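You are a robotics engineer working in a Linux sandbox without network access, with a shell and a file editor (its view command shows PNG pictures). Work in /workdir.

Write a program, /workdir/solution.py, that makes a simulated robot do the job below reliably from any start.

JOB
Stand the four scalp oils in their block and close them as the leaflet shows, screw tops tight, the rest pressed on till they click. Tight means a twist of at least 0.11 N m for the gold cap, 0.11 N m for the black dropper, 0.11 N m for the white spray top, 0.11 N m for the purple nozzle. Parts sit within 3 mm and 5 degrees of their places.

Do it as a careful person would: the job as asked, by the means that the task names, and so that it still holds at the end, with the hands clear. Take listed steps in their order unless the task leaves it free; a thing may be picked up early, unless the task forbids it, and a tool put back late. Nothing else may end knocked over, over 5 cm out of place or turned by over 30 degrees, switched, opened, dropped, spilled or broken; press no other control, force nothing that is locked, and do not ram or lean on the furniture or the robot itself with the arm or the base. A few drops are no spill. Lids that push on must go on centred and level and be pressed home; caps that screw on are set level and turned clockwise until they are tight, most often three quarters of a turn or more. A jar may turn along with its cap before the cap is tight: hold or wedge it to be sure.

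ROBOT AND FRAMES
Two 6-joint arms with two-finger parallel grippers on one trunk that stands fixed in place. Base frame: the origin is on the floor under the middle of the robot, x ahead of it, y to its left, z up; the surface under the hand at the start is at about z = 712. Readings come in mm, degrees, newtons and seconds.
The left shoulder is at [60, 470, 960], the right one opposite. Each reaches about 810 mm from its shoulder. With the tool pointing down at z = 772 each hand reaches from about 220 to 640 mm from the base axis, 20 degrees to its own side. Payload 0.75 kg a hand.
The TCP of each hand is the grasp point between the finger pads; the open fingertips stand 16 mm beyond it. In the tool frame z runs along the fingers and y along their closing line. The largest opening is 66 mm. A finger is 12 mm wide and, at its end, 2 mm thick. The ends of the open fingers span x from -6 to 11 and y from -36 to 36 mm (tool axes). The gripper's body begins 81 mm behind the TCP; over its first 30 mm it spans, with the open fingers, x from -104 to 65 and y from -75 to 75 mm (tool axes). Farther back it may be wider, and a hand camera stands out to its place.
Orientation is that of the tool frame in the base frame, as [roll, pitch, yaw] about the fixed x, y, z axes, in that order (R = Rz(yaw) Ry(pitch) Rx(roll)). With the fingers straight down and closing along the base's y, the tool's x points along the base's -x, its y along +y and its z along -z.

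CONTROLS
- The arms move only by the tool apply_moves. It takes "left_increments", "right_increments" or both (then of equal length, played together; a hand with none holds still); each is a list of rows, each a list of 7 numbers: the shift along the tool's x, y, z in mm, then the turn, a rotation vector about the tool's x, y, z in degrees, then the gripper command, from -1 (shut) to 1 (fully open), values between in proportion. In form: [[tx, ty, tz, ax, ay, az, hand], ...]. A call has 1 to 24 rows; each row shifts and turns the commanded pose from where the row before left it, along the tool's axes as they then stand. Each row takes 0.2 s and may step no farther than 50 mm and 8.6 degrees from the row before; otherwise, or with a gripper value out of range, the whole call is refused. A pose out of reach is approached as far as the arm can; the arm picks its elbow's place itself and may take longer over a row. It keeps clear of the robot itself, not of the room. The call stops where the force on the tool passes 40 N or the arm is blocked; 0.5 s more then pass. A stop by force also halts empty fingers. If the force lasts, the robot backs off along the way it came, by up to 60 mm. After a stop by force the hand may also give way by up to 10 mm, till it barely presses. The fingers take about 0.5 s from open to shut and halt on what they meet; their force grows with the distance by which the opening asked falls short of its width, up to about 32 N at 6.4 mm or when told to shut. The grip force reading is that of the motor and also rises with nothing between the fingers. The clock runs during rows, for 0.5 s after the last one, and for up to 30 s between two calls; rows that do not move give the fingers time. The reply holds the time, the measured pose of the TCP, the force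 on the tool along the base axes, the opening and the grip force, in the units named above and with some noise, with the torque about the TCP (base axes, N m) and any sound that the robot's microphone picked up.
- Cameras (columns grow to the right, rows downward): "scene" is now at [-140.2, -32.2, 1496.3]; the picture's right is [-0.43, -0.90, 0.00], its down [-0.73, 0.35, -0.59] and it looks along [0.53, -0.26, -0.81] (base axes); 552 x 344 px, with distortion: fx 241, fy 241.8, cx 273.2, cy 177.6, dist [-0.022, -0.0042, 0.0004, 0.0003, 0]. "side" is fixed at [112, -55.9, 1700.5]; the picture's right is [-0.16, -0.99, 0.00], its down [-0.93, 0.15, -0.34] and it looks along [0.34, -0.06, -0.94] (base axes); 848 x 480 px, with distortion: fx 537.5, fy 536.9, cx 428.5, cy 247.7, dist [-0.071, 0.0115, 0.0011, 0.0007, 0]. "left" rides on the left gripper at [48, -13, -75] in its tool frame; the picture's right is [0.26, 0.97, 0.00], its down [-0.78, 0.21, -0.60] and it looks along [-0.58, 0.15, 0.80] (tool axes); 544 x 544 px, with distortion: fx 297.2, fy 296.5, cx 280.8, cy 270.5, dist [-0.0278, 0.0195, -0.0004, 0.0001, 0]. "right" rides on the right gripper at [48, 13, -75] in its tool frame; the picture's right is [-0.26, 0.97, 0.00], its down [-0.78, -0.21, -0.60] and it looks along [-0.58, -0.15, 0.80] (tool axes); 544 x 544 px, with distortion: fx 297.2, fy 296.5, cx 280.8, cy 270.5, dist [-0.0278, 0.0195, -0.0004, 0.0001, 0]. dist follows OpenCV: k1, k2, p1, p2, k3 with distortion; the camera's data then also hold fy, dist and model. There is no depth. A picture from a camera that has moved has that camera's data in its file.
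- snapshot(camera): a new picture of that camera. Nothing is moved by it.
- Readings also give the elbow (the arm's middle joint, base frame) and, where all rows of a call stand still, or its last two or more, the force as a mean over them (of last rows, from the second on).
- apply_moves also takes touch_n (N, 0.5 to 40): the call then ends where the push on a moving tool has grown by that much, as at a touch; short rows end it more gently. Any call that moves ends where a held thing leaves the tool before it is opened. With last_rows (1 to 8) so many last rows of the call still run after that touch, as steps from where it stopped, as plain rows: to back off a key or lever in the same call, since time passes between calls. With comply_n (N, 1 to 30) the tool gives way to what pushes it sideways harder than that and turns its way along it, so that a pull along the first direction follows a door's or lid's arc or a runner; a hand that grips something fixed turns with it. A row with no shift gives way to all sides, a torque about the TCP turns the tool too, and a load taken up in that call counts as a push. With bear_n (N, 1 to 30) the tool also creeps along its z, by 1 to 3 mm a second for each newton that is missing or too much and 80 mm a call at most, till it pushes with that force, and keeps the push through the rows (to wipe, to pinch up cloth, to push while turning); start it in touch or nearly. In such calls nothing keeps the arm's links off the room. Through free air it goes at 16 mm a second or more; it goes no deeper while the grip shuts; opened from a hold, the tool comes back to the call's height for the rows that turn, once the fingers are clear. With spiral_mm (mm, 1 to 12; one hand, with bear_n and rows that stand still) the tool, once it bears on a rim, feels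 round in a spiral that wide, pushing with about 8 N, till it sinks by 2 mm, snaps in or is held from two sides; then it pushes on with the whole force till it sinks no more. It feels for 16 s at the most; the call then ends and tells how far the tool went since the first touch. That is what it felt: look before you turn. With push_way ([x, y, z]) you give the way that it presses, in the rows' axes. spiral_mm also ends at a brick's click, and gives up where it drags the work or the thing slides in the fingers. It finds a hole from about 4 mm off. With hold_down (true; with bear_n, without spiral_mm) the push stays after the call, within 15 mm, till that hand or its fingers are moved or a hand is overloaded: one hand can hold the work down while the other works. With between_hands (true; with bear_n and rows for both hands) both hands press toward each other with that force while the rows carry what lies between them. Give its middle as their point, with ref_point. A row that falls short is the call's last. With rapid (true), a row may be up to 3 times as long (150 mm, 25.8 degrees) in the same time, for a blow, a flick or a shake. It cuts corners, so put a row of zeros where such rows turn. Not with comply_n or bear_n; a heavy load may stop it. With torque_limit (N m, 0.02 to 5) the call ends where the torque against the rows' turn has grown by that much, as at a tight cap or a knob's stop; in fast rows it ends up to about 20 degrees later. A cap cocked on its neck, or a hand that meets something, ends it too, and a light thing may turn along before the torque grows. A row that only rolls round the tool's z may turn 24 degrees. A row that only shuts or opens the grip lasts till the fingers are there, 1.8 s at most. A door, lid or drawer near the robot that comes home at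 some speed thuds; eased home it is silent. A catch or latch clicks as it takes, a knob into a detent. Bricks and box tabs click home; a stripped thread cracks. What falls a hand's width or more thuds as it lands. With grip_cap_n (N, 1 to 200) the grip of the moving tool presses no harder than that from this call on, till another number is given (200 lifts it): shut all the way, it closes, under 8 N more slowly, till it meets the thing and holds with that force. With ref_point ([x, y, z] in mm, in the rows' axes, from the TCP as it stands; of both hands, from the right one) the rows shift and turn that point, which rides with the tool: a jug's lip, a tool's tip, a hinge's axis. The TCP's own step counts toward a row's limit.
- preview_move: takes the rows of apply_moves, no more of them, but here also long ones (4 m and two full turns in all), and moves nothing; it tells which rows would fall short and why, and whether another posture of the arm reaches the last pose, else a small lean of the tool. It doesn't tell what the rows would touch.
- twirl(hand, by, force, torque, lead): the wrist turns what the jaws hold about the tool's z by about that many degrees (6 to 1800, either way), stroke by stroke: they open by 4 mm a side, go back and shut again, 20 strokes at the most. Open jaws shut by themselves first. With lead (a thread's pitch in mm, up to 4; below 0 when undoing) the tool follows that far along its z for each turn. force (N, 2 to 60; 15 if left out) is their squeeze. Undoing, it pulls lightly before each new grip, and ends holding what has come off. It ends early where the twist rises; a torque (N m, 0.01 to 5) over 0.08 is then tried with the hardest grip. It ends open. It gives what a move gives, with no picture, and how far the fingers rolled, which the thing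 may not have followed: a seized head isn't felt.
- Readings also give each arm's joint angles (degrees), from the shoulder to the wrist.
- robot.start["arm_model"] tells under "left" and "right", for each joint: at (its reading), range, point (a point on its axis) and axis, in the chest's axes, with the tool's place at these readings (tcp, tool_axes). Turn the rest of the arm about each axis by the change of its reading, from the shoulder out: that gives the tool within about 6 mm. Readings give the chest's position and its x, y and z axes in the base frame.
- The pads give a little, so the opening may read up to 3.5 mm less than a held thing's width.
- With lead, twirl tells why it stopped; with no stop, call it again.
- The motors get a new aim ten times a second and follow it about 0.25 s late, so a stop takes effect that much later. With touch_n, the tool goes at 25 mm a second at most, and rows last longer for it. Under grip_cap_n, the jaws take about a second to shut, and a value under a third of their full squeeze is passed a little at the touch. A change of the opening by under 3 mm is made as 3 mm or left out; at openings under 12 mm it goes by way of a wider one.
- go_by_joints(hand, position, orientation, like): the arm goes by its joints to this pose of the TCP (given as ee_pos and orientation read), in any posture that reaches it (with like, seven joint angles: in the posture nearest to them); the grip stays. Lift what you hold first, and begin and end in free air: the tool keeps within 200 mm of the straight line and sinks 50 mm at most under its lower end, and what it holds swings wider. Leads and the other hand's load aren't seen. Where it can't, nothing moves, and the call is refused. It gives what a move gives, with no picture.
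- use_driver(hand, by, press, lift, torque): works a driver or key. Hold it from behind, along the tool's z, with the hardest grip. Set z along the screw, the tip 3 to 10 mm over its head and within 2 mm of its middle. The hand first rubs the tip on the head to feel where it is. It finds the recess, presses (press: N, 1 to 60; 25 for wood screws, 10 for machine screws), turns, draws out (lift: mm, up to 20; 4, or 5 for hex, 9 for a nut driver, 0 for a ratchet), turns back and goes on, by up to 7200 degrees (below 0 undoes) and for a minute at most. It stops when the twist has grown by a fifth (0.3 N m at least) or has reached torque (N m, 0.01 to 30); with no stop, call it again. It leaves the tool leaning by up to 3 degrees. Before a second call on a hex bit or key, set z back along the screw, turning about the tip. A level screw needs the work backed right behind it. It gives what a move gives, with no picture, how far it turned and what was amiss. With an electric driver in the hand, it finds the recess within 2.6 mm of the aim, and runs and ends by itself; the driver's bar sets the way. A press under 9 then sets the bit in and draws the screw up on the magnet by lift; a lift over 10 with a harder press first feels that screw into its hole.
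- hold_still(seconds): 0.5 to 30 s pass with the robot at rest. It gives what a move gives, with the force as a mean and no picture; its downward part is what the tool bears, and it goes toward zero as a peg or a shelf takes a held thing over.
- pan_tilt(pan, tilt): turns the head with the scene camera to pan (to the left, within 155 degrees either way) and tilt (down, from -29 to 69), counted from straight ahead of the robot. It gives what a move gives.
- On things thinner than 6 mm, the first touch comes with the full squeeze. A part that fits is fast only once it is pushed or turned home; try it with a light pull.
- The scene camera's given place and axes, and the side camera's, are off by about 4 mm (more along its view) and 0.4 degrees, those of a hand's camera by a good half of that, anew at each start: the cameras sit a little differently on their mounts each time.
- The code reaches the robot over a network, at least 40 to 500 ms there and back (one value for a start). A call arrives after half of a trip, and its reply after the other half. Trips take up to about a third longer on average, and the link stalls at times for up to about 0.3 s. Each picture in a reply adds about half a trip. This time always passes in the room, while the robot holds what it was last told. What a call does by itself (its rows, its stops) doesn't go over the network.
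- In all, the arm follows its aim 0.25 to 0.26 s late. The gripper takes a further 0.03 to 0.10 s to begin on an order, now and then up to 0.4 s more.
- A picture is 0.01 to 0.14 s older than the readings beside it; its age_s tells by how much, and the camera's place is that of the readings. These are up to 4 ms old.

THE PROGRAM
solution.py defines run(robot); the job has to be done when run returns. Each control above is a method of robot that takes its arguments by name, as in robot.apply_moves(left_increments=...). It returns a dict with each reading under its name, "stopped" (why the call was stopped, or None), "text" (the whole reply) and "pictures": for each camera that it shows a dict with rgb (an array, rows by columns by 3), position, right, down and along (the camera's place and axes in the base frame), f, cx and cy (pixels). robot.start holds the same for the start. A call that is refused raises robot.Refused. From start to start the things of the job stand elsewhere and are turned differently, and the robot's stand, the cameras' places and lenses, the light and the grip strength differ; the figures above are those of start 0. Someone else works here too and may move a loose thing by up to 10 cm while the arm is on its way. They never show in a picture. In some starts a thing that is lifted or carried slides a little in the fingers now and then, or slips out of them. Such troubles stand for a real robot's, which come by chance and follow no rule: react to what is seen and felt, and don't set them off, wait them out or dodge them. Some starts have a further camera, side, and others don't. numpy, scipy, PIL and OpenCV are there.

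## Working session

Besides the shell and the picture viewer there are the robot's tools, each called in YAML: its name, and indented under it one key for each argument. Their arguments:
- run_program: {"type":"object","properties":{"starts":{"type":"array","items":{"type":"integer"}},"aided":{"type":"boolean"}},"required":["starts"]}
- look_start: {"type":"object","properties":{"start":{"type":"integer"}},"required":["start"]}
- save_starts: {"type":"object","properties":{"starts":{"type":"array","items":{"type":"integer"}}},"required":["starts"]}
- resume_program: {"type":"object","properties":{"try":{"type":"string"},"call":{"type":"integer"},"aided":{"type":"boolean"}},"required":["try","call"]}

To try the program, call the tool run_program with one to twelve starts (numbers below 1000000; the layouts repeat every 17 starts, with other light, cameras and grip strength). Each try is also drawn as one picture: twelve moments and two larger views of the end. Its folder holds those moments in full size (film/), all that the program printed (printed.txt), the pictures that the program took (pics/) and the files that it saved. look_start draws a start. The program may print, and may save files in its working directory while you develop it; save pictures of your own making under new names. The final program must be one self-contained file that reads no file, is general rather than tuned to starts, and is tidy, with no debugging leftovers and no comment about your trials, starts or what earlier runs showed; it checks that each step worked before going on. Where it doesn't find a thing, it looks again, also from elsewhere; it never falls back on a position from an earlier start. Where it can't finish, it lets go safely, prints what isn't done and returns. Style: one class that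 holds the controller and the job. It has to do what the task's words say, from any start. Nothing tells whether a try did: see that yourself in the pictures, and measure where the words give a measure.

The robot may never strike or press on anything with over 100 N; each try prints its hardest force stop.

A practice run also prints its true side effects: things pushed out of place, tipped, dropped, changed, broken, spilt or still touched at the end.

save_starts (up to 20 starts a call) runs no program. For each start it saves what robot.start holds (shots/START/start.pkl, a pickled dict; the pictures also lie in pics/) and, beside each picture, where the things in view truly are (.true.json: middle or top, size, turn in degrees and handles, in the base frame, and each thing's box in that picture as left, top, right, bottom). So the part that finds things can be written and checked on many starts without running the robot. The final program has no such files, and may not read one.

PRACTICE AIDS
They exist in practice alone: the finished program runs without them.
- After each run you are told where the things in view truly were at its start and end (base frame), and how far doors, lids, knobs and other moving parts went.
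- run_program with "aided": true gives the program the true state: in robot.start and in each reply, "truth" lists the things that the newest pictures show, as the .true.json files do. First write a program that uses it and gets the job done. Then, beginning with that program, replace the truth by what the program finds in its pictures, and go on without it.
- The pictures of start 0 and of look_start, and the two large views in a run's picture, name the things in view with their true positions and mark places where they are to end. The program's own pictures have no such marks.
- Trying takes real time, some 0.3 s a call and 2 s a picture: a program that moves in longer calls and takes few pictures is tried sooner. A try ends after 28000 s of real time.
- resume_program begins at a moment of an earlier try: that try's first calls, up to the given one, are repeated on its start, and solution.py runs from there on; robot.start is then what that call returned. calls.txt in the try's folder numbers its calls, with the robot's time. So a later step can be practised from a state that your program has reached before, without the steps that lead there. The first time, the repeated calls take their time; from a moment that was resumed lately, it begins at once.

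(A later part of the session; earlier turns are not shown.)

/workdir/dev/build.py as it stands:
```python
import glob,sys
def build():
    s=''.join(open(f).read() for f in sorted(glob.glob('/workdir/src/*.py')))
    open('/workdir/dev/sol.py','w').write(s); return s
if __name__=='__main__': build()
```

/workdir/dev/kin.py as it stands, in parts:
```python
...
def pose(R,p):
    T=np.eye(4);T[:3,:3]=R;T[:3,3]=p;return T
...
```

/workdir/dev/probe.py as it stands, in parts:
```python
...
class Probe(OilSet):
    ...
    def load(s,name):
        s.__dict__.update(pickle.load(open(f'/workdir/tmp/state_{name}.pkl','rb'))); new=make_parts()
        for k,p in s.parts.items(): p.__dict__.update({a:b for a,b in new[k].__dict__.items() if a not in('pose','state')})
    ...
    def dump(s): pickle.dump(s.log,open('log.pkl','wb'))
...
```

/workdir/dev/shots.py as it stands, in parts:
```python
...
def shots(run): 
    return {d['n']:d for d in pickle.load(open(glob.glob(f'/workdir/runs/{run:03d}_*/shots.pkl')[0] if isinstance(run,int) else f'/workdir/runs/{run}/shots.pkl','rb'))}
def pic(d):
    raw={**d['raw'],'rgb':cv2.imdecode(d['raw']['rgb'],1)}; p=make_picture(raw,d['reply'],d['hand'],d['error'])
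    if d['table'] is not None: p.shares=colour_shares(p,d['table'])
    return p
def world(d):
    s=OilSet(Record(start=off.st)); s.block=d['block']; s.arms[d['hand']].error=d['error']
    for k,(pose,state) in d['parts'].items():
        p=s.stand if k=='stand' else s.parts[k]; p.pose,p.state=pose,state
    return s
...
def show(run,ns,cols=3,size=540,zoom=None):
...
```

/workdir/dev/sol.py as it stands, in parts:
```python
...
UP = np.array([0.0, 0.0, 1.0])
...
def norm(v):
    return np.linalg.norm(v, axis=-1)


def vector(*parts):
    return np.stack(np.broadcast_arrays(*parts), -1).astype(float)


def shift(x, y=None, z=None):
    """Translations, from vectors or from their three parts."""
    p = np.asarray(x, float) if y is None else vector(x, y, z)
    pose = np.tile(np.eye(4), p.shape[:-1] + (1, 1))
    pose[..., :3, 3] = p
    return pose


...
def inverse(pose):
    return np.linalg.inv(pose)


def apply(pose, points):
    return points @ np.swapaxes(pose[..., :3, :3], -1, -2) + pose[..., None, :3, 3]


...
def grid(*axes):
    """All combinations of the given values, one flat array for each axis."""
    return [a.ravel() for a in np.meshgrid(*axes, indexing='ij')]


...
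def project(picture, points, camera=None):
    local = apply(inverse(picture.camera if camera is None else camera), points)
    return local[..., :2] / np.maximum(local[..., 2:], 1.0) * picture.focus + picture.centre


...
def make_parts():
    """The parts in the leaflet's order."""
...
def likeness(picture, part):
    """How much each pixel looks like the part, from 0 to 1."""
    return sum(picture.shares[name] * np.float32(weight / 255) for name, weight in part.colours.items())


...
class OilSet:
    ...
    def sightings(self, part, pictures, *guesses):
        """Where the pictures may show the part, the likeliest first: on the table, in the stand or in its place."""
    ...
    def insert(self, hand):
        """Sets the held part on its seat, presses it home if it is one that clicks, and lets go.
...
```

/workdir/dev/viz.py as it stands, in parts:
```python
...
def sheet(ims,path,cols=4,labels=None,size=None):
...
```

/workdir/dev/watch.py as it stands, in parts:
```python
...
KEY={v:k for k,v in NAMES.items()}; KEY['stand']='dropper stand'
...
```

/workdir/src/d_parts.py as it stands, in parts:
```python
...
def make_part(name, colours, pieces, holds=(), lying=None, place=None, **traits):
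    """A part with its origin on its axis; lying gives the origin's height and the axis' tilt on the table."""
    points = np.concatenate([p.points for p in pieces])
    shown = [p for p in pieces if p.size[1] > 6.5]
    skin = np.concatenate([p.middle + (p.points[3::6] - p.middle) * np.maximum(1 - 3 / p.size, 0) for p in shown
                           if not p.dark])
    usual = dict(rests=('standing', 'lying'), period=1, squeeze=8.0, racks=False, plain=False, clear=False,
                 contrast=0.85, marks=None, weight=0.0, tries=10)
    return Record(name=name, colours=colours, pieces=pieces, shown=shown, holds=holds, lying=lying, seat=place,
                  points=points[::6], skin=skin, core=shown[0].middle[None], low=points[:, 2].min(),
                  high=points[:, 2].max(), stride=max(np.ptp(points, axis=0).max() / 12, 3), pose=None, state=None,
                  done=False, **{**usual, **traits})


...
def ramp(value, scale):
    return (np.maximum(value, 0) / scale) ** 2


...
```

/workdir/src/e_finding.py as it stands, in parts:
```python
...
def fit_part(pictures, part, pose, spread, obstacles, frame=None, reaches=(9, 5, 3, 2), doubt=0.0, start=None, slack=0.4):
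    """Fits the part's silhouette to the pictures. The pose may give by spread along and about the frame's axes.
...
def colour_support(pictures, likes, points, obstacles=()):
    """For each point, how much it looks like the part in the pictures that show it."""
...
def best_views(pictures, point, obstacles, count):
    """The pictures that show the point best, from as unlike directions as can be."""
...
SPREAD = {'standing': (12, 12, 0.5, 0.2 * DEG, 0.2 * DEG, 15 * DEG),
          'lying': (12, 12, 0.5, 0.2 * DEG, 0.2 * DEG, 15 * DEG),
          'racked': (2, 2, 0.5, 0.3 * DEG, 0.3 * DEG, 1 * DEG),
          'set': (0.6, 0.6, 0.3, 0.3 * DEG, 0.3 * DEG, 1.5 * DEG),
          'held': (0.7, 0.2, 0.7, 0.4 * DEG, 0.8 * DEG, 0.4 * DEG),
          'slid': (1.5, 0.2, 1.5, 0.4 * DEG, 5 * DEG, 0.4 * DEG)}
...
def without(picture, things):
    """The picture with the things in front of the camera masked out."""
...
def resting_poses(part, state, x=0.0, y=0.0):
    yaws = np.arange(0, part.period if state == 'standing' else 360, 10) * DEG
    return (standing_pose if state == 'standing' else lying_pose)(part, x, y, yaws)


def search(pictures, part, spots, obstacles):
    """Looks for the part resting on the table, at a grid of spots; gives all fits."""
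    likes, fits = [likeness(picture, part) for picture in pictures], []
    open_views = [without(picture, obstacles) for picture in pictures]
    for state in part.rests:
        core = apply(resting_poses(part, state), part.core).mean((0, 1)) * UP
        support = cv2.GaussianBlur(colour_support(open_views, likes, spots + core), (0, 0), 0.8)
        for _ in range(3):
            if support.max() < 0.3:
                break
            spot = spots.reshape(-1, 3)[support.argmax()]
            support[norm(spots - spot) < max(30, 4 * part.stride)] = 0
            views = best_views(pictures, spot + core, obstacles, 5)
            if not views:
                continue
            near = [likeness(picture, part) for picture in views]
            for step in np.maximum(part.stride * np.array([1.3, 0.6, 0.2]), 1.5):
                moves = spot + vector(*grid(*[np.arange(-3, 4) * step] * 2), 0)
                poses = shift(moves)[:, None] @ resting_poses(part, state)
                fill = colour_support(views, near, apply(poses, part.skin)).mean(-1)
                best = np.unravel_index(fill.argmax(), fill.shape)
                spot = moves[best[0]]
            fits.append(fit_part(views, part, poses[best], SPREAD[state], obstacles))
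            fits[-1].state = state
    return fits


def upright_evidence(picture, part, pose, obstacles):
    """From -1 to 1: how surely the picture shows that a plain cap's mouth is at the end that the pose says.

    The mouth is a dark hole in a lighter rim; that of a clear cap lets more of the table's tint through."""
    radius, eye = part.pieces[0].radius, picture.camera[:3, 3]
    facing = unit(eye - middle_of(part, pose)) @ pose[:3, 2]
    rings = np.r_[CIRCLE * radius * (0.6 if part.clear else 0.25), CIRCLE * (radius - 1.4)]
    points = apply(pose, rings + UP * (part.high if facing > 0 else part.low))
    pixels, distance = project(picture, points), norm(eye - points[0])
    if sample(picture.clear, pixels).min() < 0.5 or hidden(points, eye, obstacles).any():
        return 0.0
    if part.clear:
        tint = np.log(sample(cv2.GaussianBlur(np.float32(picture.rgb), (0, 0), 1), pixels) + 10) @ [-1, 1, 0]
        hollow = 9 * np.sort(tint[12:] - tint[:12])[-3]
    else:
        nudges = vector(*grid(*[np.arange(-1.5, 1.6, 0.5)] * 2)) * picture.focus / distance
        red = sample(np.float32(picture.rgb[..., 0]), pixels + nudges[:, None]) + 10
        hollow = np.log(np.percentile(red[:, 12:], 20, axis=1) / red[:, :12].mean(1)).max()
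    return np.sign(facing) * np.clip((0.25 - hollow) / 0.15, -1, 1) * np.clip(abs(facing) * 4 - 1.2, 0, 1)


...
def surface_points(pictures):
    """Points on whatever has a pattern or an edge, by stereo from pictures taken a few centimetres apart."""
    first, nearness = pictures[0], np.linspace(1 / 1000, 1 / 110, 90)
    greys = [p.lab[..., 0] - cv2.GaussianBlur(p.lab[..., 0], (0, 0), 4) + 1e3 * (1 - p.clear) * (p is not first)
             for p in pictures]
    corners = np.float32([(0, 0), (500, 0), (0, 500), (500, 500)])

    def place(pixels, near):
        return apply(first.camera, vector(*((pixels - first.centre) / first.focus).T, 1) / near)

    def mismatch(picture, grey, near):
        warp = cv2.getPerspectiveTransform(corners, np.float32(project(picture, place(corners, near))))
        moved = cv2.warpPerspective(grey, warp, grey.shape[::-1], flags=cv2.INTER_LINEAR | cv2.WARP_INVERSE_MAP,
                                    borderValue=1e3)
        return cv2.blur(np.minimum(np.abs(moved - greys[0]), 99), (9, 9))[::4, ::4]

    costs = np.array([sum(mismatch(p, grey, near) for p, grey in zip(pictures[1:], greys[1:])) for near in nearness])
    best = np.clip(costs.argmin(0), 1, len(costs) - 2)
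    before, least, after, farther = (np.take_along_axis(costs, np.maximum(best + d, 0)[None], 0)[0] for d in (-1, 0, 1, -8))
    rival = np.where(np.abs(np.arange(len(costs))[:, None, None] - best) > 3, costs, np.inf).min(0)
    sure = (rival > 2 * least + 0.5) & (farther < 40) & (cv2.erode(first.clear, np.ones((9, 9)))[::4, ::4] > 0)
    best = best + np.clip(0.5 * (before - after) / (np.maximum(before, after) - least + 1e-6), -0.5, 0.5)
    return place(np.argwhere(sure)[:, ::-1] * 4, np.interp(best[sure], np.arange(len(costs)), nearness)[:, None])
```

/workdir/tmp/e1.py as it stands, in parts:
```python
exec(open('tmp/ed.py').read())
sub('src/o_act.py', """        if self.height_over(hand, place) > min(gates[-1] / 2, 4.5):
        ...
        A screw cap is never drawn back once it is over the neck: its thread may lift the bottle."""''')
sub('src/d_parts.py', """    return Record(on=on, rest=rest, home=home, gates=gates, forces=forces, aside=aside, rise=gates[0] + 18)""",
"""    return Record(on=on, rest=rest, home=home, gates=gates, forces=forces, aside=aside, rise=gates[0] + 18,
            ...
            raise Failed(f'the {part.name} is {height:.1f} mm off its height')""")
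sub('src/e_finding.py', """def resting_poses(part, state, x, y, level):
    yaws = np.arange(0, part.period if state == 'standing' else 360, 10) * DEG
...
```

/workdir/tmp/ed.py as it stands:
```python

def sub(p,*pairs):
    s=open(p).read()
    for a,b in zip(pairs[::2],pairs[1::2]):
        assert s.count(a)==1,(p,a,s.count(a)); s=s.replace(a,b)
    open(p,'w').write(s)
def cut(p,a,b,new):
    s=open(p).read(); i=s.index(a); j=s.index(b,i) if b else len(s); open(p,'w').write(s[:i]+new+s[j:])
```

```bash
cd /workdir; for f in runs/0{28,31,33,34}*/log.txt; do awk -v f=$f '/state plug/{p=1} /state gold/{p=0} p&&/plan plug/{pl=$4" "$6" "$9} p&&/ push /{last=$3} p&&/ press /{print substr(f,6,11), pl, last, $0}' $f; done | cut -c1-150
```

```text
028_start35 left 10 set 27 400/779 press True [-0.2  0.3 -2.1] [-3.2, 2.3, 20.7]
028_start36 left 30 set 27 534/761 press True [-1.6  0.8 -2.9] [2.0, -1.9, 18.1]
028_start37 left 35 set 32 426/605 press True [-1.3  2.5 -5.1] [3.3, -1.6, 19.0]
028_start38 left 15 set 32 389/622 press True [-0.9  1.  -6.3] [5.1, -2.5, 22.4]
028_start40 left 10 set 27 394/668 press True [-0.2  0.9 -3.6] [-0.4, 0.3, 20.6]
028_start44 left 10 set 32 402/659 press True [-1.5  1.7 -5.8] [3.9, -3.0, 19.9]
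028_start45 right 35 set 20 419/681 press True [ 0.3 -0.3 -3.2] [3.2, 5.5, 17.4]
028_start46 left 40 set 27 381/640 press True [-1.5 -0.6 -3.3] [1.8, -2.3, 20.0]
031_start49 right 35 set 42 382/610 press False [ 0.1  0.2 -3.6] [-1.5, -0.4, 3.8]
031_start49 right 35 set 27 398/636 press True [-1.5  1.2 -2. ] [4.6, -4.4, 23.2]
031_start50 right 45 set 42 455/723 press False [ 1.   1.2 -3.8] [0.7, 1.7, 38.8]
031_start50 right 45 set 20 469/745 press True [-0.4  1.2 -2.1] [-2.3, 0.9, 13.9]
031_start51 left 25 set 27 433/681 press True [-0.9  0.7 -1.7] [-1.4, 1.1, 22.9]
031_start52 left 10 set 27 496/1064 press True [ 0.1  0.8 -1.9] [-4.2, 2.9, 21.8]
031_start54 left 35 set 27 341/678 press True [-1.3  0.2 -2.6] [1.5, 1.1, 18.8]
031_start55 left 15 set 27 399/614 press True [-0.4  0.7 -2.5] [4.3, -2.2, 20.6]
031_start56 left 45 set 42 368/688 press False [-0.9 -0.6 -2.8] [0.4, 0.1, 34.9]
031_start56 left 45 set 27 384/712 press True [-0.1  0.3 -1.2] [-0.4, 1.5, 21.6]
031_start57 left 10 set 27 384/634 press True [-2.4 -0.1 -4.8] [1.8, -0.8, 19.7]
031_start59 left 55 set 42 370/589 press False [-0.6 -0.7 -2.2] [-2.6, 4.1, 33.9]
031_start59 left 55 set 27 381/605 press True [-0.5  0.5 -2. ] [0.7, 0.0, 22.2]
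031_start60 left 30 set 27 485/800 press True [ 0.1  0.7 -1.8] [-0.2, 1.6, 24.6]
033_start53 left 30 set 27 357/574 press True [-0.5  0.4 -3.4] [2.4, -2.4, 18.5]
033_start54 left 35 set 27 356/692 press True [-1.1 -0.1 -3.5] [1.9, -0.6, 18.4]
033_start58 left 25 set 27 472/778 press True [-0.2  0.5 -1.5] [3.3, -0.3, 20.9]
033_start61 left 10 set 27 410/716 press True [-0.1  1.1 -3.4] [1.9, -1.8, 17.4]
033_start62 right 35 set 27 406/671 press True [-1.  -0.3 -2.7] [3.0, 4.3, 22.3]
033_start63 left 40 set 27 361/666 press True [-0.7 -0.1 -2.8] [0.9, -1.2, 18.4]
033_start64 right 35 set 27 461/783 press True [-0.4 -0.7 -4.7] [0.6, 1.3, 21.5]
033_start65 left 40 set 27 356/560 press True [-0.2  0.6 -2.9] [1.0, -0.1, 19.2]
034_start66 right 35 set 27 366/560 press True [-0.9 -0.3 -3.1] [-3.2, -3.5, 21.8]
034_start67 right 45 set 27 371/614 press True [ 0.3  0.3 -4.3] [-2.3, -3.5, 20.9]
034_start69 left 10 set 27 395/690 press True [-0.4  0.1 -2.4] [4.8, -1.8, 23.3]
034_start70 left 30 set 27 356/537 press True [-1.2  0.  -2.2] [0.9, -1.3, 19.3]
034_start71 left 35 set 42 360/712 press False [-0.7  0.3 -3.3] [-1.7, 1.6, 35.2]
034_start71 left 35 set 27 372/732 press True [-0.6 -0.  -1.1] [-1.4, 0.9, 24.1]
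034_start73 left 45 set 27 374/740 press True [-1.1  0.  -4.2] [0.9, -2.3, 19.2]
```

```bash
cd /workdir; cat > tmp/crop2.py <<'EOF'
import sys; sys.path.insert(0,'/workdir/dev')
from shots import *
# crop2 run key lo hi : all pictures in the range that show the thing
run,key=sys.argv[1:3]; S=shots(run); ims=[]; lab=[]; lo,hi=map(int,sys.argv[3:5]); W=None
for n in sorted(S):
    d=S[n]
    if 'marble bottle block' in d['seen'] and d['block'] is not None: W=d['block']@inverse(shift(*d['seen']['marble bottle block']['centre'][:2],746))
    t=d['seen'].get(KEY[key])
    if not lo<=n<=hi or not t or n-1 in S or (n-2 in S and d['stage']=='survey'): continue
    p=pic(d); s=world(d); part=s.parts[key]
    c=apply(W,np.array([t['centre']])); u,v=project(p,c)[0]; r=int(300*26/norm(c[0]-p.camera[:3,3]))
    if not(0<u<544 and 0<v<544): continue
    im=cv2.getRectSubPix(p.rgb,(2*r,2*r),(float(u),float(v))); lk=cv2.getRectSubPix(np.uint8(255*likeness(p,part).clip(0,1)),(2*r,2*r),(float(u),float(v)))
    ims+=[cv2.resize(im,(400,400),interpolation=cv2.INTER_CUBIC),cv2.resize(np.dstack([lk]*3),(400,400),interpolation=cv2.INTER_NEAREST)]; lab+=['%d %s'%(n,d['stage']),'d %.0f'%norm(c[0]-p.camera[:3,3])]
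viz.sheet(ims[:24],'/workdir/tmp/a.png',8,lab,size=190)
EOF
python3 tmp/crop2.py 034_start68 plug 500 640; cp tmp/a.png tmp/b.png; python3 tmp/crop2.py 034_start72 plug 360 570; python3 -c "
import cv2,numpy as np
a,b=cv2.imread('/workdir/tmp/b.png'),cv2.imread('/workdir/tmp/a.png'); w=max(a.shape[1],b.shape[1]); f=lambda x:np.pad(x,((0,0),(0,w-x.shape[1]),(0,0))); cv2.imwrite('/workdir/tmp/a.png',np.r_[f(a),f(b)])"
```

```text
(no output)
```

View /workdir/tmp/a.png

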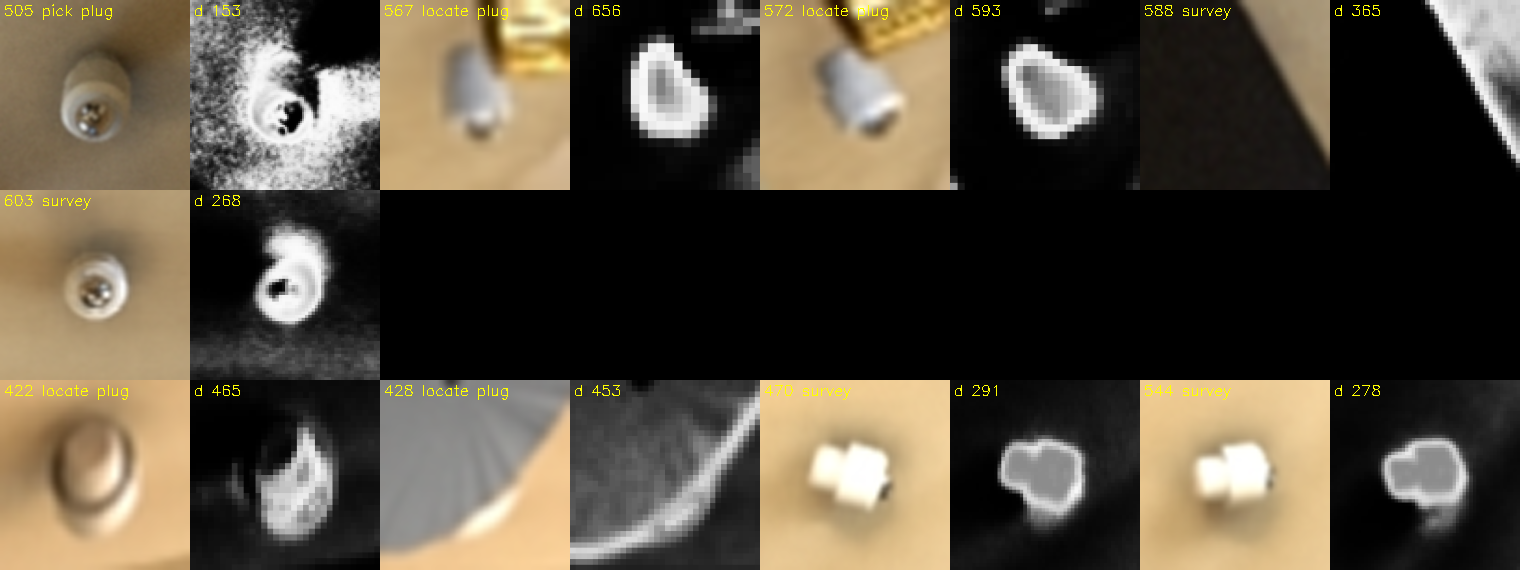

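```bash
cd /workdir; tail -12 runs/034_start71/log.txt | cut -c1-220; python3 - <<'EOF'
import sys; sys.path.insert(0,'/workdir/dev')
from shots import *
S=shots('034_start68'); ims=[]
for n in (505,485,603):
    d=S[n]; p=pic(d); ims+=[p.rgb,np.dstack([np.uint8(255*likeness(p,make_parts()['plug']).clip(0,1))]*3)]; print(d['table'])
viz.sheet(ims[::2]+ims[1::2],'/workdir/tmp/a.png',3,['']*6,size=450)
EOF
```

```text
1429/2642     off right 0.7 [ 0.8 -3.4 -1.2] [  39.   59.   38.  -20.   60. -139.]
1434/2656   sight plug 2 lyi [639. -80.] 0.24 2.0 | lyi [637. -52.] 0.16 2.0 | lyi [633. -99.] 0.15 2.0
1434/2656 MAKE SAFE NoneType: None
1436/2660 == state survey
1462/2705     off left 0.7 [-2.2 -3.6 -0.2] [ -58.   34.   69.    8.   48. -101.]
1468/2714     off left 0.7 [3.3 3.  0. ] [-51.  47.  55. -27.  73. -98.]
1492/2750 clutter 10710 bare 327
1492/2750   sight plug 9 lyi [ 264. -294.] 0.24 2.0 | sta [ 261. -294.] 0.18 2.0 | lyi [ 261. -353.] 0.16 2.0
1496/2762   sight plug 2 sta [ 425. -343.] 0.25 2.0 | lyi [ 264. -317.] 0.20 2.0 | lyi [ 264. -308.] 0.20 2.0
1500/2772   sight plug 2 lyi [ 264. -293.] 0.22 2.0 | lyi [ 264. -302.] 0.21 2.0 | lyi [ 264. -314.] 0.18 2.0
1503/2778   ! apply_moves  stopped in row 19 (right hand): the force on the tool passed its limit at 42 N (the readin
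1503/2784 MAKE SAFE NoneType: None
[138. 115.  79.]
[169. 141.  98.]
[169. 141.  98.]
```

View /workdir/tmp/a.png

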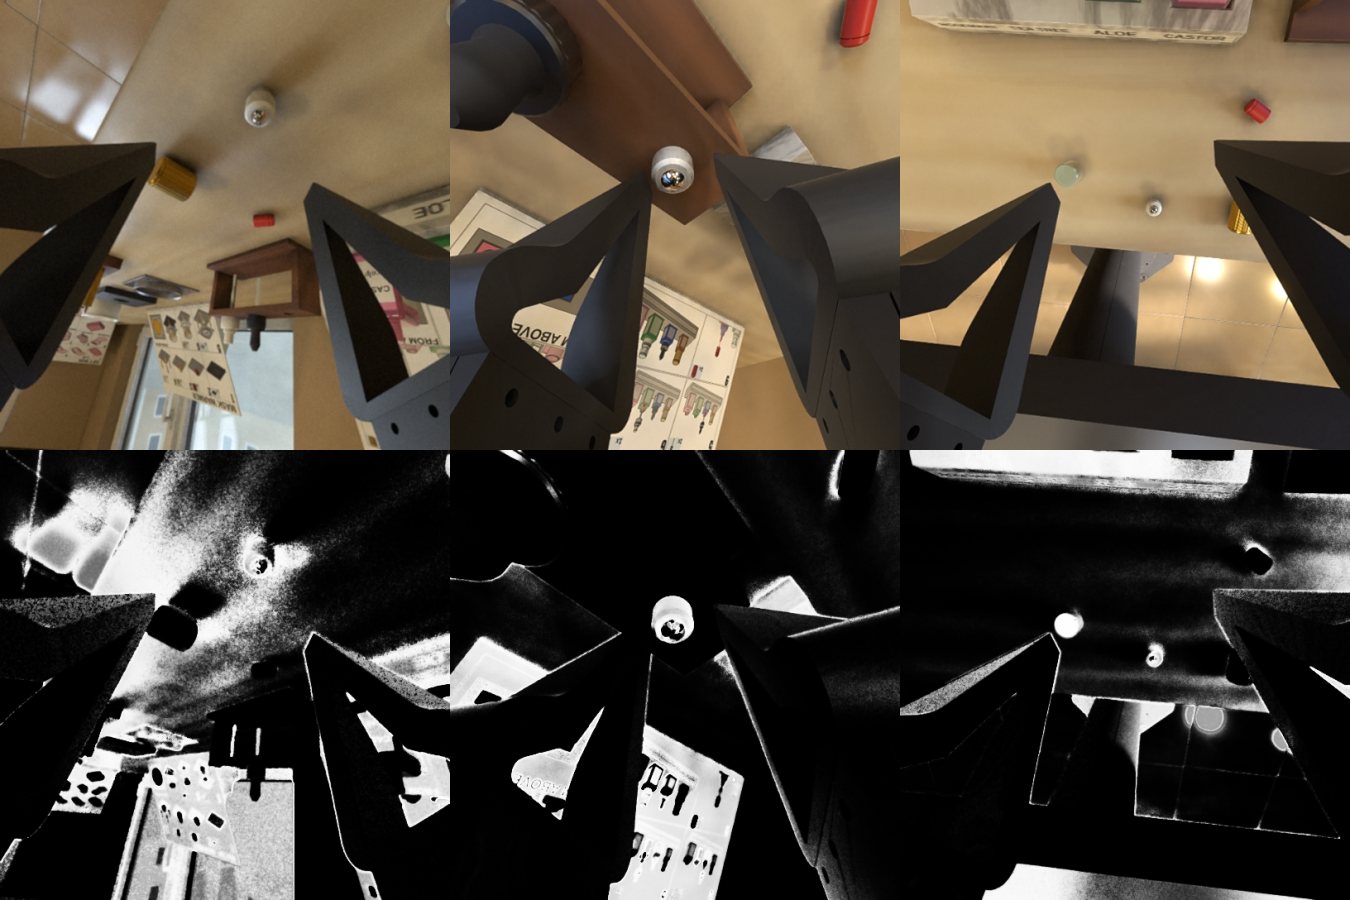

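```bash
cd /workdir; grep -a -B1 "is not where it was" runs/*/log.txt | grep -av "^--" | cut -c6-150 | sed 's/\/log.txt//; s/\[.mount.*//; s/\[.fetch.*//' | paste - - | cut -c1-210; echo; cat runs/0{28,31,33,34}*/log.txt | grep -a " refit " | awk '{s=substr($3,2); v=substr($4,2); if(v>0.4) print s}' | sort -n | awk '{a[NR]=$1} END{print NR; for(i=1;i<=30;i++) printf "%s ",a[i]; print a[int(NR/2)]}'
```

```text
025_start5-1499/2047   refit s0.00 v1.00 [0. 0. 0.] err [-130.7 -110.1   64. ] tilt 0/87 dyaw -47	025_start5:1499/2047 FAILED Failed('the black dropper is not where it was') 
025_start5-1913/2592   refit s0.17 v1.00 [ 3.4 -0.3  0. ] err [-16.   -6.7  -1. ] tilt 79/90 dyaw -175	025_start5:1913/2592 FAILED Failed('the black dropper is not where it was') 
025_start5-3238/4359   refit s0.70 v1.00 [14.5  4.8  0.4] err [-2.2 -1.6  0.5] tilt 110/110 dyaw 0	025_start5:3238/4359 FAILED Failed('the purple nozzle is not where it was') 
025_start5-3559/4768   refit s0.94 v1.00 [9.1 6.3 1.2] err [ 0.7 -0.2  1.4] tilt 110/111 dyaw -1	025_start5:3559/4768 FAILED Failed('the purple nozzle is not where it was') 
025_start5-3881/5171   refit s0.05 v1.00 [-1.1  4.6 -0. ] err [-18.9  -7.1   0.1] tilt 110/111 dyaw -12	025_start5:3881/5171 FAILED Failed('the purple nozzle is not where it was') 
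027_start43-568/877   refit s0.67 v1.00 [ 2.5 -2.9  2. ] err [ 2.5 -2.8 -1.3] tilt 0/0 	027_start43:568/877 FAILED Failed('the white spray top is not where it was') 
027_start43-638/983   refit s0.40 v1.00 [-0.5  0.4 -1. ] err [ 0.2 -0.  -0.4] tilt 0/0 	027_start43:638/983 FAILED Failed('the white spray top is not where it was') 
027_start43-788/1207   refit s0.00 v1.00 [0. 0. 0.] err [108.   43.    0.5] tilt 0/90 dyaw 138	027_start43:788/1207 FAILED Failed('the clear spray cover is not where it was') 
028_start35-813/1583   refit s0.04 v1.00 [-0.2  0.2 -0. ] err [-86.  -52.1  -0.8] tilt 90/89 dyaw -38	028_start35:813/1583 FAILED Failed('the red tip cap is not where it was') 
028_start36-808/1183   refit s0.44 v0.65 [ 0.  10.7 -0.4] err [-0.4 10.7 -1. ] tilt 180/0 	028_start36:808/1183 FAILED Failed('the clear spray cover is not where it was') 
028_start37-460/659   refit s0.05 v1.00 [ 1.3  0.2 -0. ] err [  5.3 -51.8   0.4] tilt 90/89 dyaw -2	028_start37:460/659 FAILED Failed('the gold cap is not where it was') 
031_start59-411/655   refit s0.96 v1.00 [ 2.4  1.6 -0.2] err [ 0.4 -0.3  0.2] tilt 90/89 dyaw 0	031_start59:411/655 FAILED Failed('the red tip cap is not where it was') 
034_start68-505/688   refit s0.32 v1.00 [-1.1  1.5  0.1] err [-3.1 -1.5  0.1] tilt 0/0 	034_start68:505/688 FAILED Failed('the roller ball plug is not where it was') 

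1206
0.04 0.05 0.32 0.32 0.44 0.52 0.58 0.58 0.59 0.63 0.64 0.65 0.65 0.65 0.65 0.65 0.66 0.66 0.67 0.68 0.69 0.71 0.72 0.72 0.73 0.73 0.73 0.74 0.74 0.75 1.16
```

```bash
cd /workdir; python3 - <<'EOF'
import sys; sys.path.insert(0,'/workdir/dev')
from shots import *
S=shots('034_start71'); ns=sorted(S)[-4:]; print(ns)
show('034_start71',ns[-2:],cols=2,size=500)
d=S[ns[-1]]; print(d['hand'],d['reply']['right_ee_pos'] if d['hand']=='right' else '', {k:v['centre'] for k,v in d['seen'].items()})
import cv2
a=cv2.imread('/workdir/tmp/a.png'); f=cv2.imread('/workdir/runs/034_start71/film/11_2791s.png'); f=cv2.resize(f,(int(f.shape[1]*a.shape[0]/f.shape[0]),a.shape[0])); cv2.imwrite('/workdir/tmp/a.png',np.concatenate([a,f],1))
EOF
```

```text
[1496, 1498, 1500, 1502]
right [233.2, -282.4, 832.1] {'brown square bottle': [447.0, 348.0, 745.0], 'blue square bottle': [447.0, 224.0, 760.0], 'green square bottle': [446.0, 160.0, 768.0], 'pink square bottle': [445.0, 95.0, 770.0], 'roller ball plug': [447.0, 384.0, 722.0], 'gold cap': [446.0, -105.0, 724.0], 'black dropper': [543.0, -63.0, 787.0], 'white spray top': [557.0, -116.0, 776.0], 'clear spray cover': [356.0, -214.0, 724.0], 'purple nozzle': [546.0, 125.0, 723.0], 'red tip cap': [434.0, -40.0, 719.0], 'brass leg': [296.0, -450.0, 765.0], 'leg block': [296.0, -375.0, 722.0]}
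```

View /workdir/tmp/a.png

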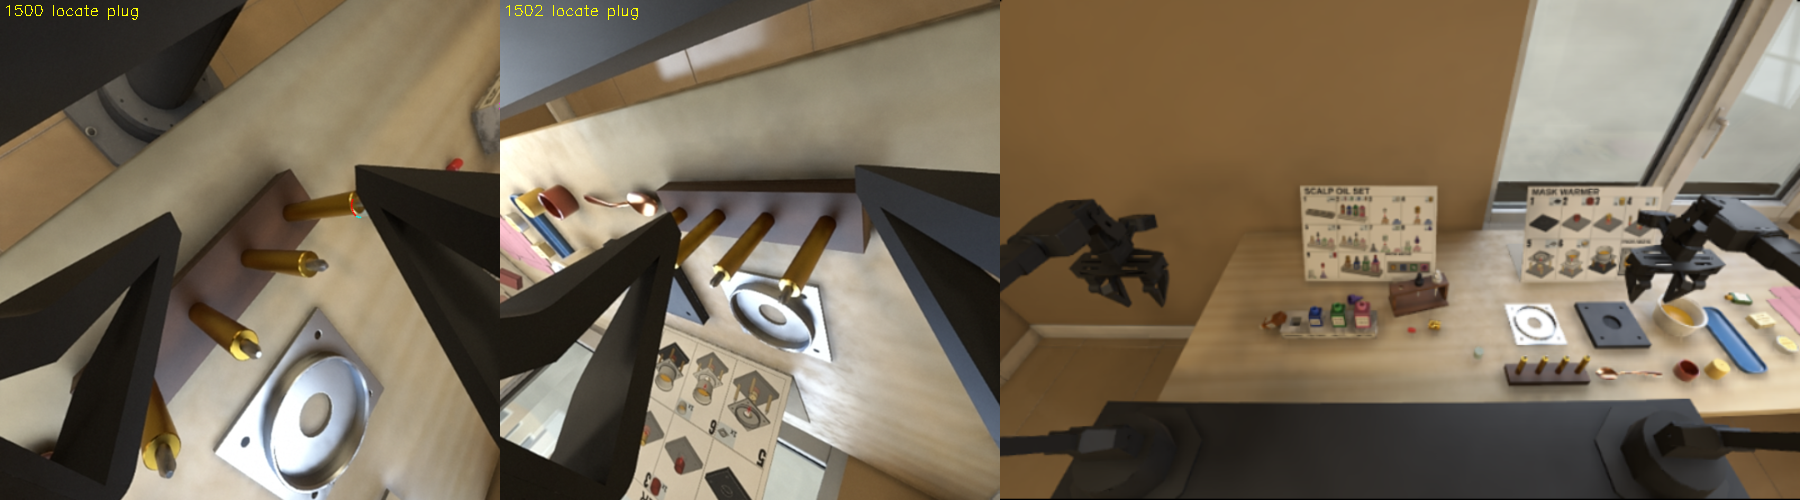

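```bash
cd /workdir; grep -a -B3 "FAILED.*left the \(fingers\|tool\)" runs/0[23]*/log.txt | grep -av "^--" | cut -c6-170 | sed 's/\/log.txt//; s/\[.mount., .mount., //' | grep -av "refit\|  off "; cat > tmp/ev_search.py <<'EOF'
"""rank of the true place among the sightings, for all surveys"""
import sys; sys.path.insert(0,'/workdir/dev')
from shots import *
import os
def surveys(run):
    S=shots(run); G=[]; prev=None
    for n in sorted(S):
        d=S[n]
        if d['stage']=='survey':
            if prev!='survey' or len(G[-1])==27: G.append([])
            G[-1].append(d)
        prev=d['stage']
    return [g for g in G if len(g)==27]
if __name__=='__main__':
    os.makedirs('/workdir/tmp/surv',exist_ok=True)
    for r in sys.argv[1:]:
        for f in sorted(glob.glob(f'/workdir/runs/{r}_*/shots.pkl')):
            run=f.split('/')[-2]
            for k,g in enumerate(surveys(run)[:4]):
                tr={}
                for d in g: tr.update(d['seen'])
                pickle.dump((g[::3],tr),open(f'/workdir/tmp/surv/{run}_{k}.pkl','wb'))
EOF
python3 tmp/ev_search.py 025 028 031 033 034; ls tmp/surv | wc -l
```

```text
022_start5-852/1228   ! apply_moves  stopped in row 3 (left hand): the held thing left the tool; the commanded pose is now the 
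022_start5:852/1230 FAILED Failed('the roller ball plug left the fingers') 'transfer', 'pick', 'pick', 'slide', 'move', 'play', 'play', 'l
025_start5-2675/3560   seat green [0. 0. 0.]
025_start5-2675/3560   seat spray [5.8 0.6 0.3]
025_start5-2684/3571     sink True 74.3:[ 7.1  0.1 65.2] 72.0:[ 7.5  0.3 65.1] 69.5:[ 7.2 -0.4 63.4]
025_start5:2687/3575 FAILED Failed('the white spray top left the fingers') 'transfer', 'insert', 'set_on', 'set_on', 'poise', 'settle', 'm
027_start34-431/737   ! apply_moves  stopped in row 6 (left hand): the held thing left the tool; the commanded pose is now the 
027_start34:431/740 FAILED Failed('the blue bottle left the fingers') 'transfer', 'pick', 'pick', 'slide', 'slide', 'move', 'play', 'play'
027_start43-169/356 picked gap 22.4 10.6
027_start43-170/356   ! apply_moves  stopped in row 14 (left hand): the held thing left the tool; the commanded pose is now the
027_start43:170/360 FAILED Failed('the left arm was stopped in row 14 (left hand): the held thing left the tool; the commanded pose is now the measured one')
028_start36-280/453 picked gap 41.2 32.3
028_start36-281/453   ! apply_moves ['heard: thud'] stopped in row 9 (left hand): the held thing left the tool; the commanded pose is now the 
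028_start36:281/456 FAILED Failed('the pink bottle left the fingers') 'transfer', 'insert', 'insert', 'bring', 'travel', 'move', 'play', '
028_start36-353/552 picked gap 41.2 32.3
028_start36-354/552   ! apply_moves  stopped in row 15 (left hand): the held thing left the tool; the commanded pose is now the
028_start36:354/556 FAILED Failed('the pink bottle left the fingers') 'transfer', 'insert', 'insert', 'bring', 'travel', 'move', 'play', '
031_start60-283/529 picked gap 37.2 32.7
031_start60-284/529   ! apply_moves  stopped in row 4 (left hand): the held thing left the tool; the commanded pose is now the 
031_start60:284/531 FAILED Failed('the green bottle left the fingers') 'transfer', 'insert', 'insert', 'bring', 'travel', 'move', 'play', 
034_start72-359/574 picked gap 14.8 21.8
034_start72-360/574   ! apply_moves ['heard: thud'] stopped in row 12 (right hand): the held thing left the tool; the commanded pose is now th
034_start72:360/577 FAILED Failed('the roller ball plug left the fingers') 'transfer', 'put_down', 'put_down', 'bring', 'travel', 'move', 
64
```

```bash
cd /workdir; cat > tmp/ev_rank.py <<'EOF'
import sys; sys.path.insert(0,'/workdir/dev')
from shots import *
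from multiprocessing import Pool
import collections
keys=sys.argv[1].split(',')
def one(f):
    g,tr=pickle.load(open(f,'rb')); name=f.split('/')[-1][:-4]; out=[]
    if 'marble bottle block' not in tr: return out
    pics=None; first=name.endswith('_0')
    for key in keys:
        t=tr.get(KEY[key]); s=world(g[0]); part=s.parts[key]
        if not t or (part.pose is not None and not first) or t['centre'][2]>765: continue
        W=s.block@inverse(shift(*tr['marble bottle block']['centre'][:2],746)); c=apply(W,np.array([t['centre']]))[0]
        if abs(c[0]-s.block[0,3])<36 and abs(c[1]-s.block[1,3])<132: continue
        pics=pics or [pic(d) for d in g]; part.pose=part.state=None
        t0=time.time(); F=s.sightings(part,pics)
        D=[norm((f.pose@[0,0,(part.low+part.high)/2,1])[:2]-c[:2]) for f in F]
        r=next((k for k,d in enumerate(D) if d<25),99)
        out.append((key,name,r,round(F[r].score,2) if r<99 else 0,round(max([f.score for f,d in zip(F,D) if d>25]+[0]),2),time.time()-t0))
    return out
if __name__=='__main__':
    R=[x for o in Pool(2).map(one,sorted(glob.glob('/workdir/tmp/surv/*.pkl')),1) for x in o]
    for key in keys:
        r=[x for x in R if x[0]==key]
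        print(key,len(r),dict(collections.Counter(min(x[2],99) for x in r)),'t %.1f'%np.mean([x[5] for x in r]+[0]),[(x[1][1:3]+x[1][9:],)+x[2:5] for x in r if x[2]>0 or x[3]<0.3][:14])
EOF
export OMP_NUM_THREADS=1 OPENBLAS_NUM_THREADS=1; time python3 tmp/ev_rank.py plug,cover,spray,dropper,tip,gold,nozzle,brown 2>&1 | sed 's/np.float64//g'
```

```text
plug 9 {99: 9} t 0.4 [('3468_1', 99, 0, (0.34)), ('3468_2', 99, 0, (0.28)), ('3468_3', 99, 0, (0.32)), ('3471_1', 99, 0, (0.34)), ('3471_2', 99, 0, (0.25)), ('3471_3', 99, 0, (0.24)), ('3472_1', 99, 0, (0.35)), ('3472_2', 99, 0, (0.36)), ('3472_3', 99, 0, (0.35))]
cover 36 {0: 35, 99: 1} t 0.2 [('3150_0', 99, 0, (0.21))]
spray 1 {0: 1} t 0.2 []
dropper 2 {0: 2} t 0.2 []
tip 38 {0: 36, 1: 2} t 0.1 [('3353_0', 1, (0.5), (0.6)), ('3470_0', 1, (0.48), (0.51))]
gold 38 {0: 35, 99: 3} t 0.2 [('3363_1', 99, 0, (1.01)), ('3363_2', 99, 0, (0.82)), ('3363_3', 99, 0, (0.95))]
nozzle 34 {0: 34} t 0.2 [('3466_0', 0, (0.17), (0.1))]
brown 33 {0: 33} t 0.5 []
real	0m51.971s
user	1m36.937s
sys	0m3.540s
```

```bash
cd /workdir; cat > tmp/e2.py <<'EOF'
exec(open('tmp/ed.py').read())
cut('src/e_finding.py','def search(','def upright_evidence','''def nearness(part, points):
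    """A weight from 0.4 to 1 for places on the table: a lost part is likeliest near where it was last."""
    return 1.0 if part.last is None else 0.4 + 0.6 * np.exp(-ramp(norm((points - part.last)[..., :2]) - 100, 120))


def search(pictures, part, spots, obstacles):
    """Looks for the part resting on the table, at a grid of spots; gives all fits.

    Patches of its colour that are much wider than the part count for little."""
    likes, fits = [likeness(picture, part) for picture in pictures], []
    open_views = [without(picture, obstacles) for picture in pictures]
    disc = cv2.getStructuringElement(cv2.MORPH_ELLIPSE, (2 * int(part.stride) + 3,) * 2)
    for state in part.rests:
        core = apply(resting_poses(part, state), part.core).mean((0, 1)) * UP
        support = cv2.GaussianBlur(colour_support(open_views, likes, spots + core), (0, 0), 0.8)
        support = (support - 0.6 * cv2.morphologyEx(support, cv2.MORPH_OPEN, disc)) * nearness(part, spots)
        for _ in range(6):
            if support.max() < 0.18:
                break
            spot = spots.reshape(-1, 3)[support.argmax()]
            support[norm(spots - spot) < max(30, 4 * part.stride)] = 0
            views = best_views(pictures, spot + core, obstacles, 5)
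            if not views:
                continue
            near = [likeness(picture, part) for picture in views]
            for step in np.maximum(part.stride * np.array([1.3, 0.6, 0.2]), 1.5):
                moves = spot + vector(*grid(*[np.arange(-3, 4) * step] * 2), 0)
                poses = shift(moves)[:, None] @ resting_poses(part, state)
                fill = colour_support(views, near, apply(poses, part.skin)).mean(-1)
                best = np.unravel_index(fill.argmax(), fill.shape)
                spot = moves[best[0]]
            fits.append(fit_part(views, part, poses[best], SPREAD[state], obstacles))
            fits[-1].state = state
    return fits


''')
sub('src/d_parts.py',"done=False, **{","last=None, done=False, **{")
sub('src/e_finding.py',"first, nearness = pictures[0]","first, levels = pictures[0]","for near in nearness])","for near in levels])","np.arange(len(costs)), nearness)","np.arange(len(costs)), levels)")
EOF
python3 tmp/e2.py; python3 dev/build.py; sed -i 's/part.pose=part.state=None/part.pose=part.state=None; part.last=c+100*CIRCLE[len(name+key)%12] if len(sys.argv)>2 else None/' tmp/ev_rank.py; export OMP_NUM_THREADS=1 OPENBLAS_NUM_THREADS=1; python3 tmp/ev_rank.py plug,cover,spray,dropper,tip,gold,nozzle,brown 2>&1 | sed 's/np.float64//g';  python3 tmp/ev_rank.py plug,cover 1 2>&1 | sed 's/np.float64//g'
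```

```text
plug 9 {0: 4, 99: 5} t 0.5 [('3468_2', 99, 0, (0.66)), ('3471_1', 99, 0, (0.57)), ('3471_2', 99, 0, (0.56)), ('3471_3', 99, 0, (0.59)), ('3472_1', 99, 0, (0.57))]
cover 36 {0: 36} t 0.4 []
spray 1 {0: 1} t 0.3 []
dropper 2 {0: 2} t 0.3 []
tip 38 {0: 36, 1: 2} t 0.2 [('3353_0', 1, (0.5), (0.6)), ('3470_0', 1, (0.48), (0.51))]
gold 38 {0: 35, 99: 3} t 0.4 [('3363_1', 99, 0, (1.01)), ('3363_2', 99, 0, (0.82)), ('3363_3', 99, 0, (0.95))]
nozzle 34 {0: 34} t 0.3 [('3466_0', 0, (0.17), (0.1))]
brown 33 {0: 33} t 1.0 []
plug 9 {0: 5, 4: 1, 99: 3} t 0.5 [('3468_2', 4, (0.36), (0.66)), ('3471_1', 99, 0, (0.35)), ('3471_2', 99, 0, (0.32)), ('3471_3', 99, 0, (0.6))]
cover 36 {0: 36} t 0.2 []
```

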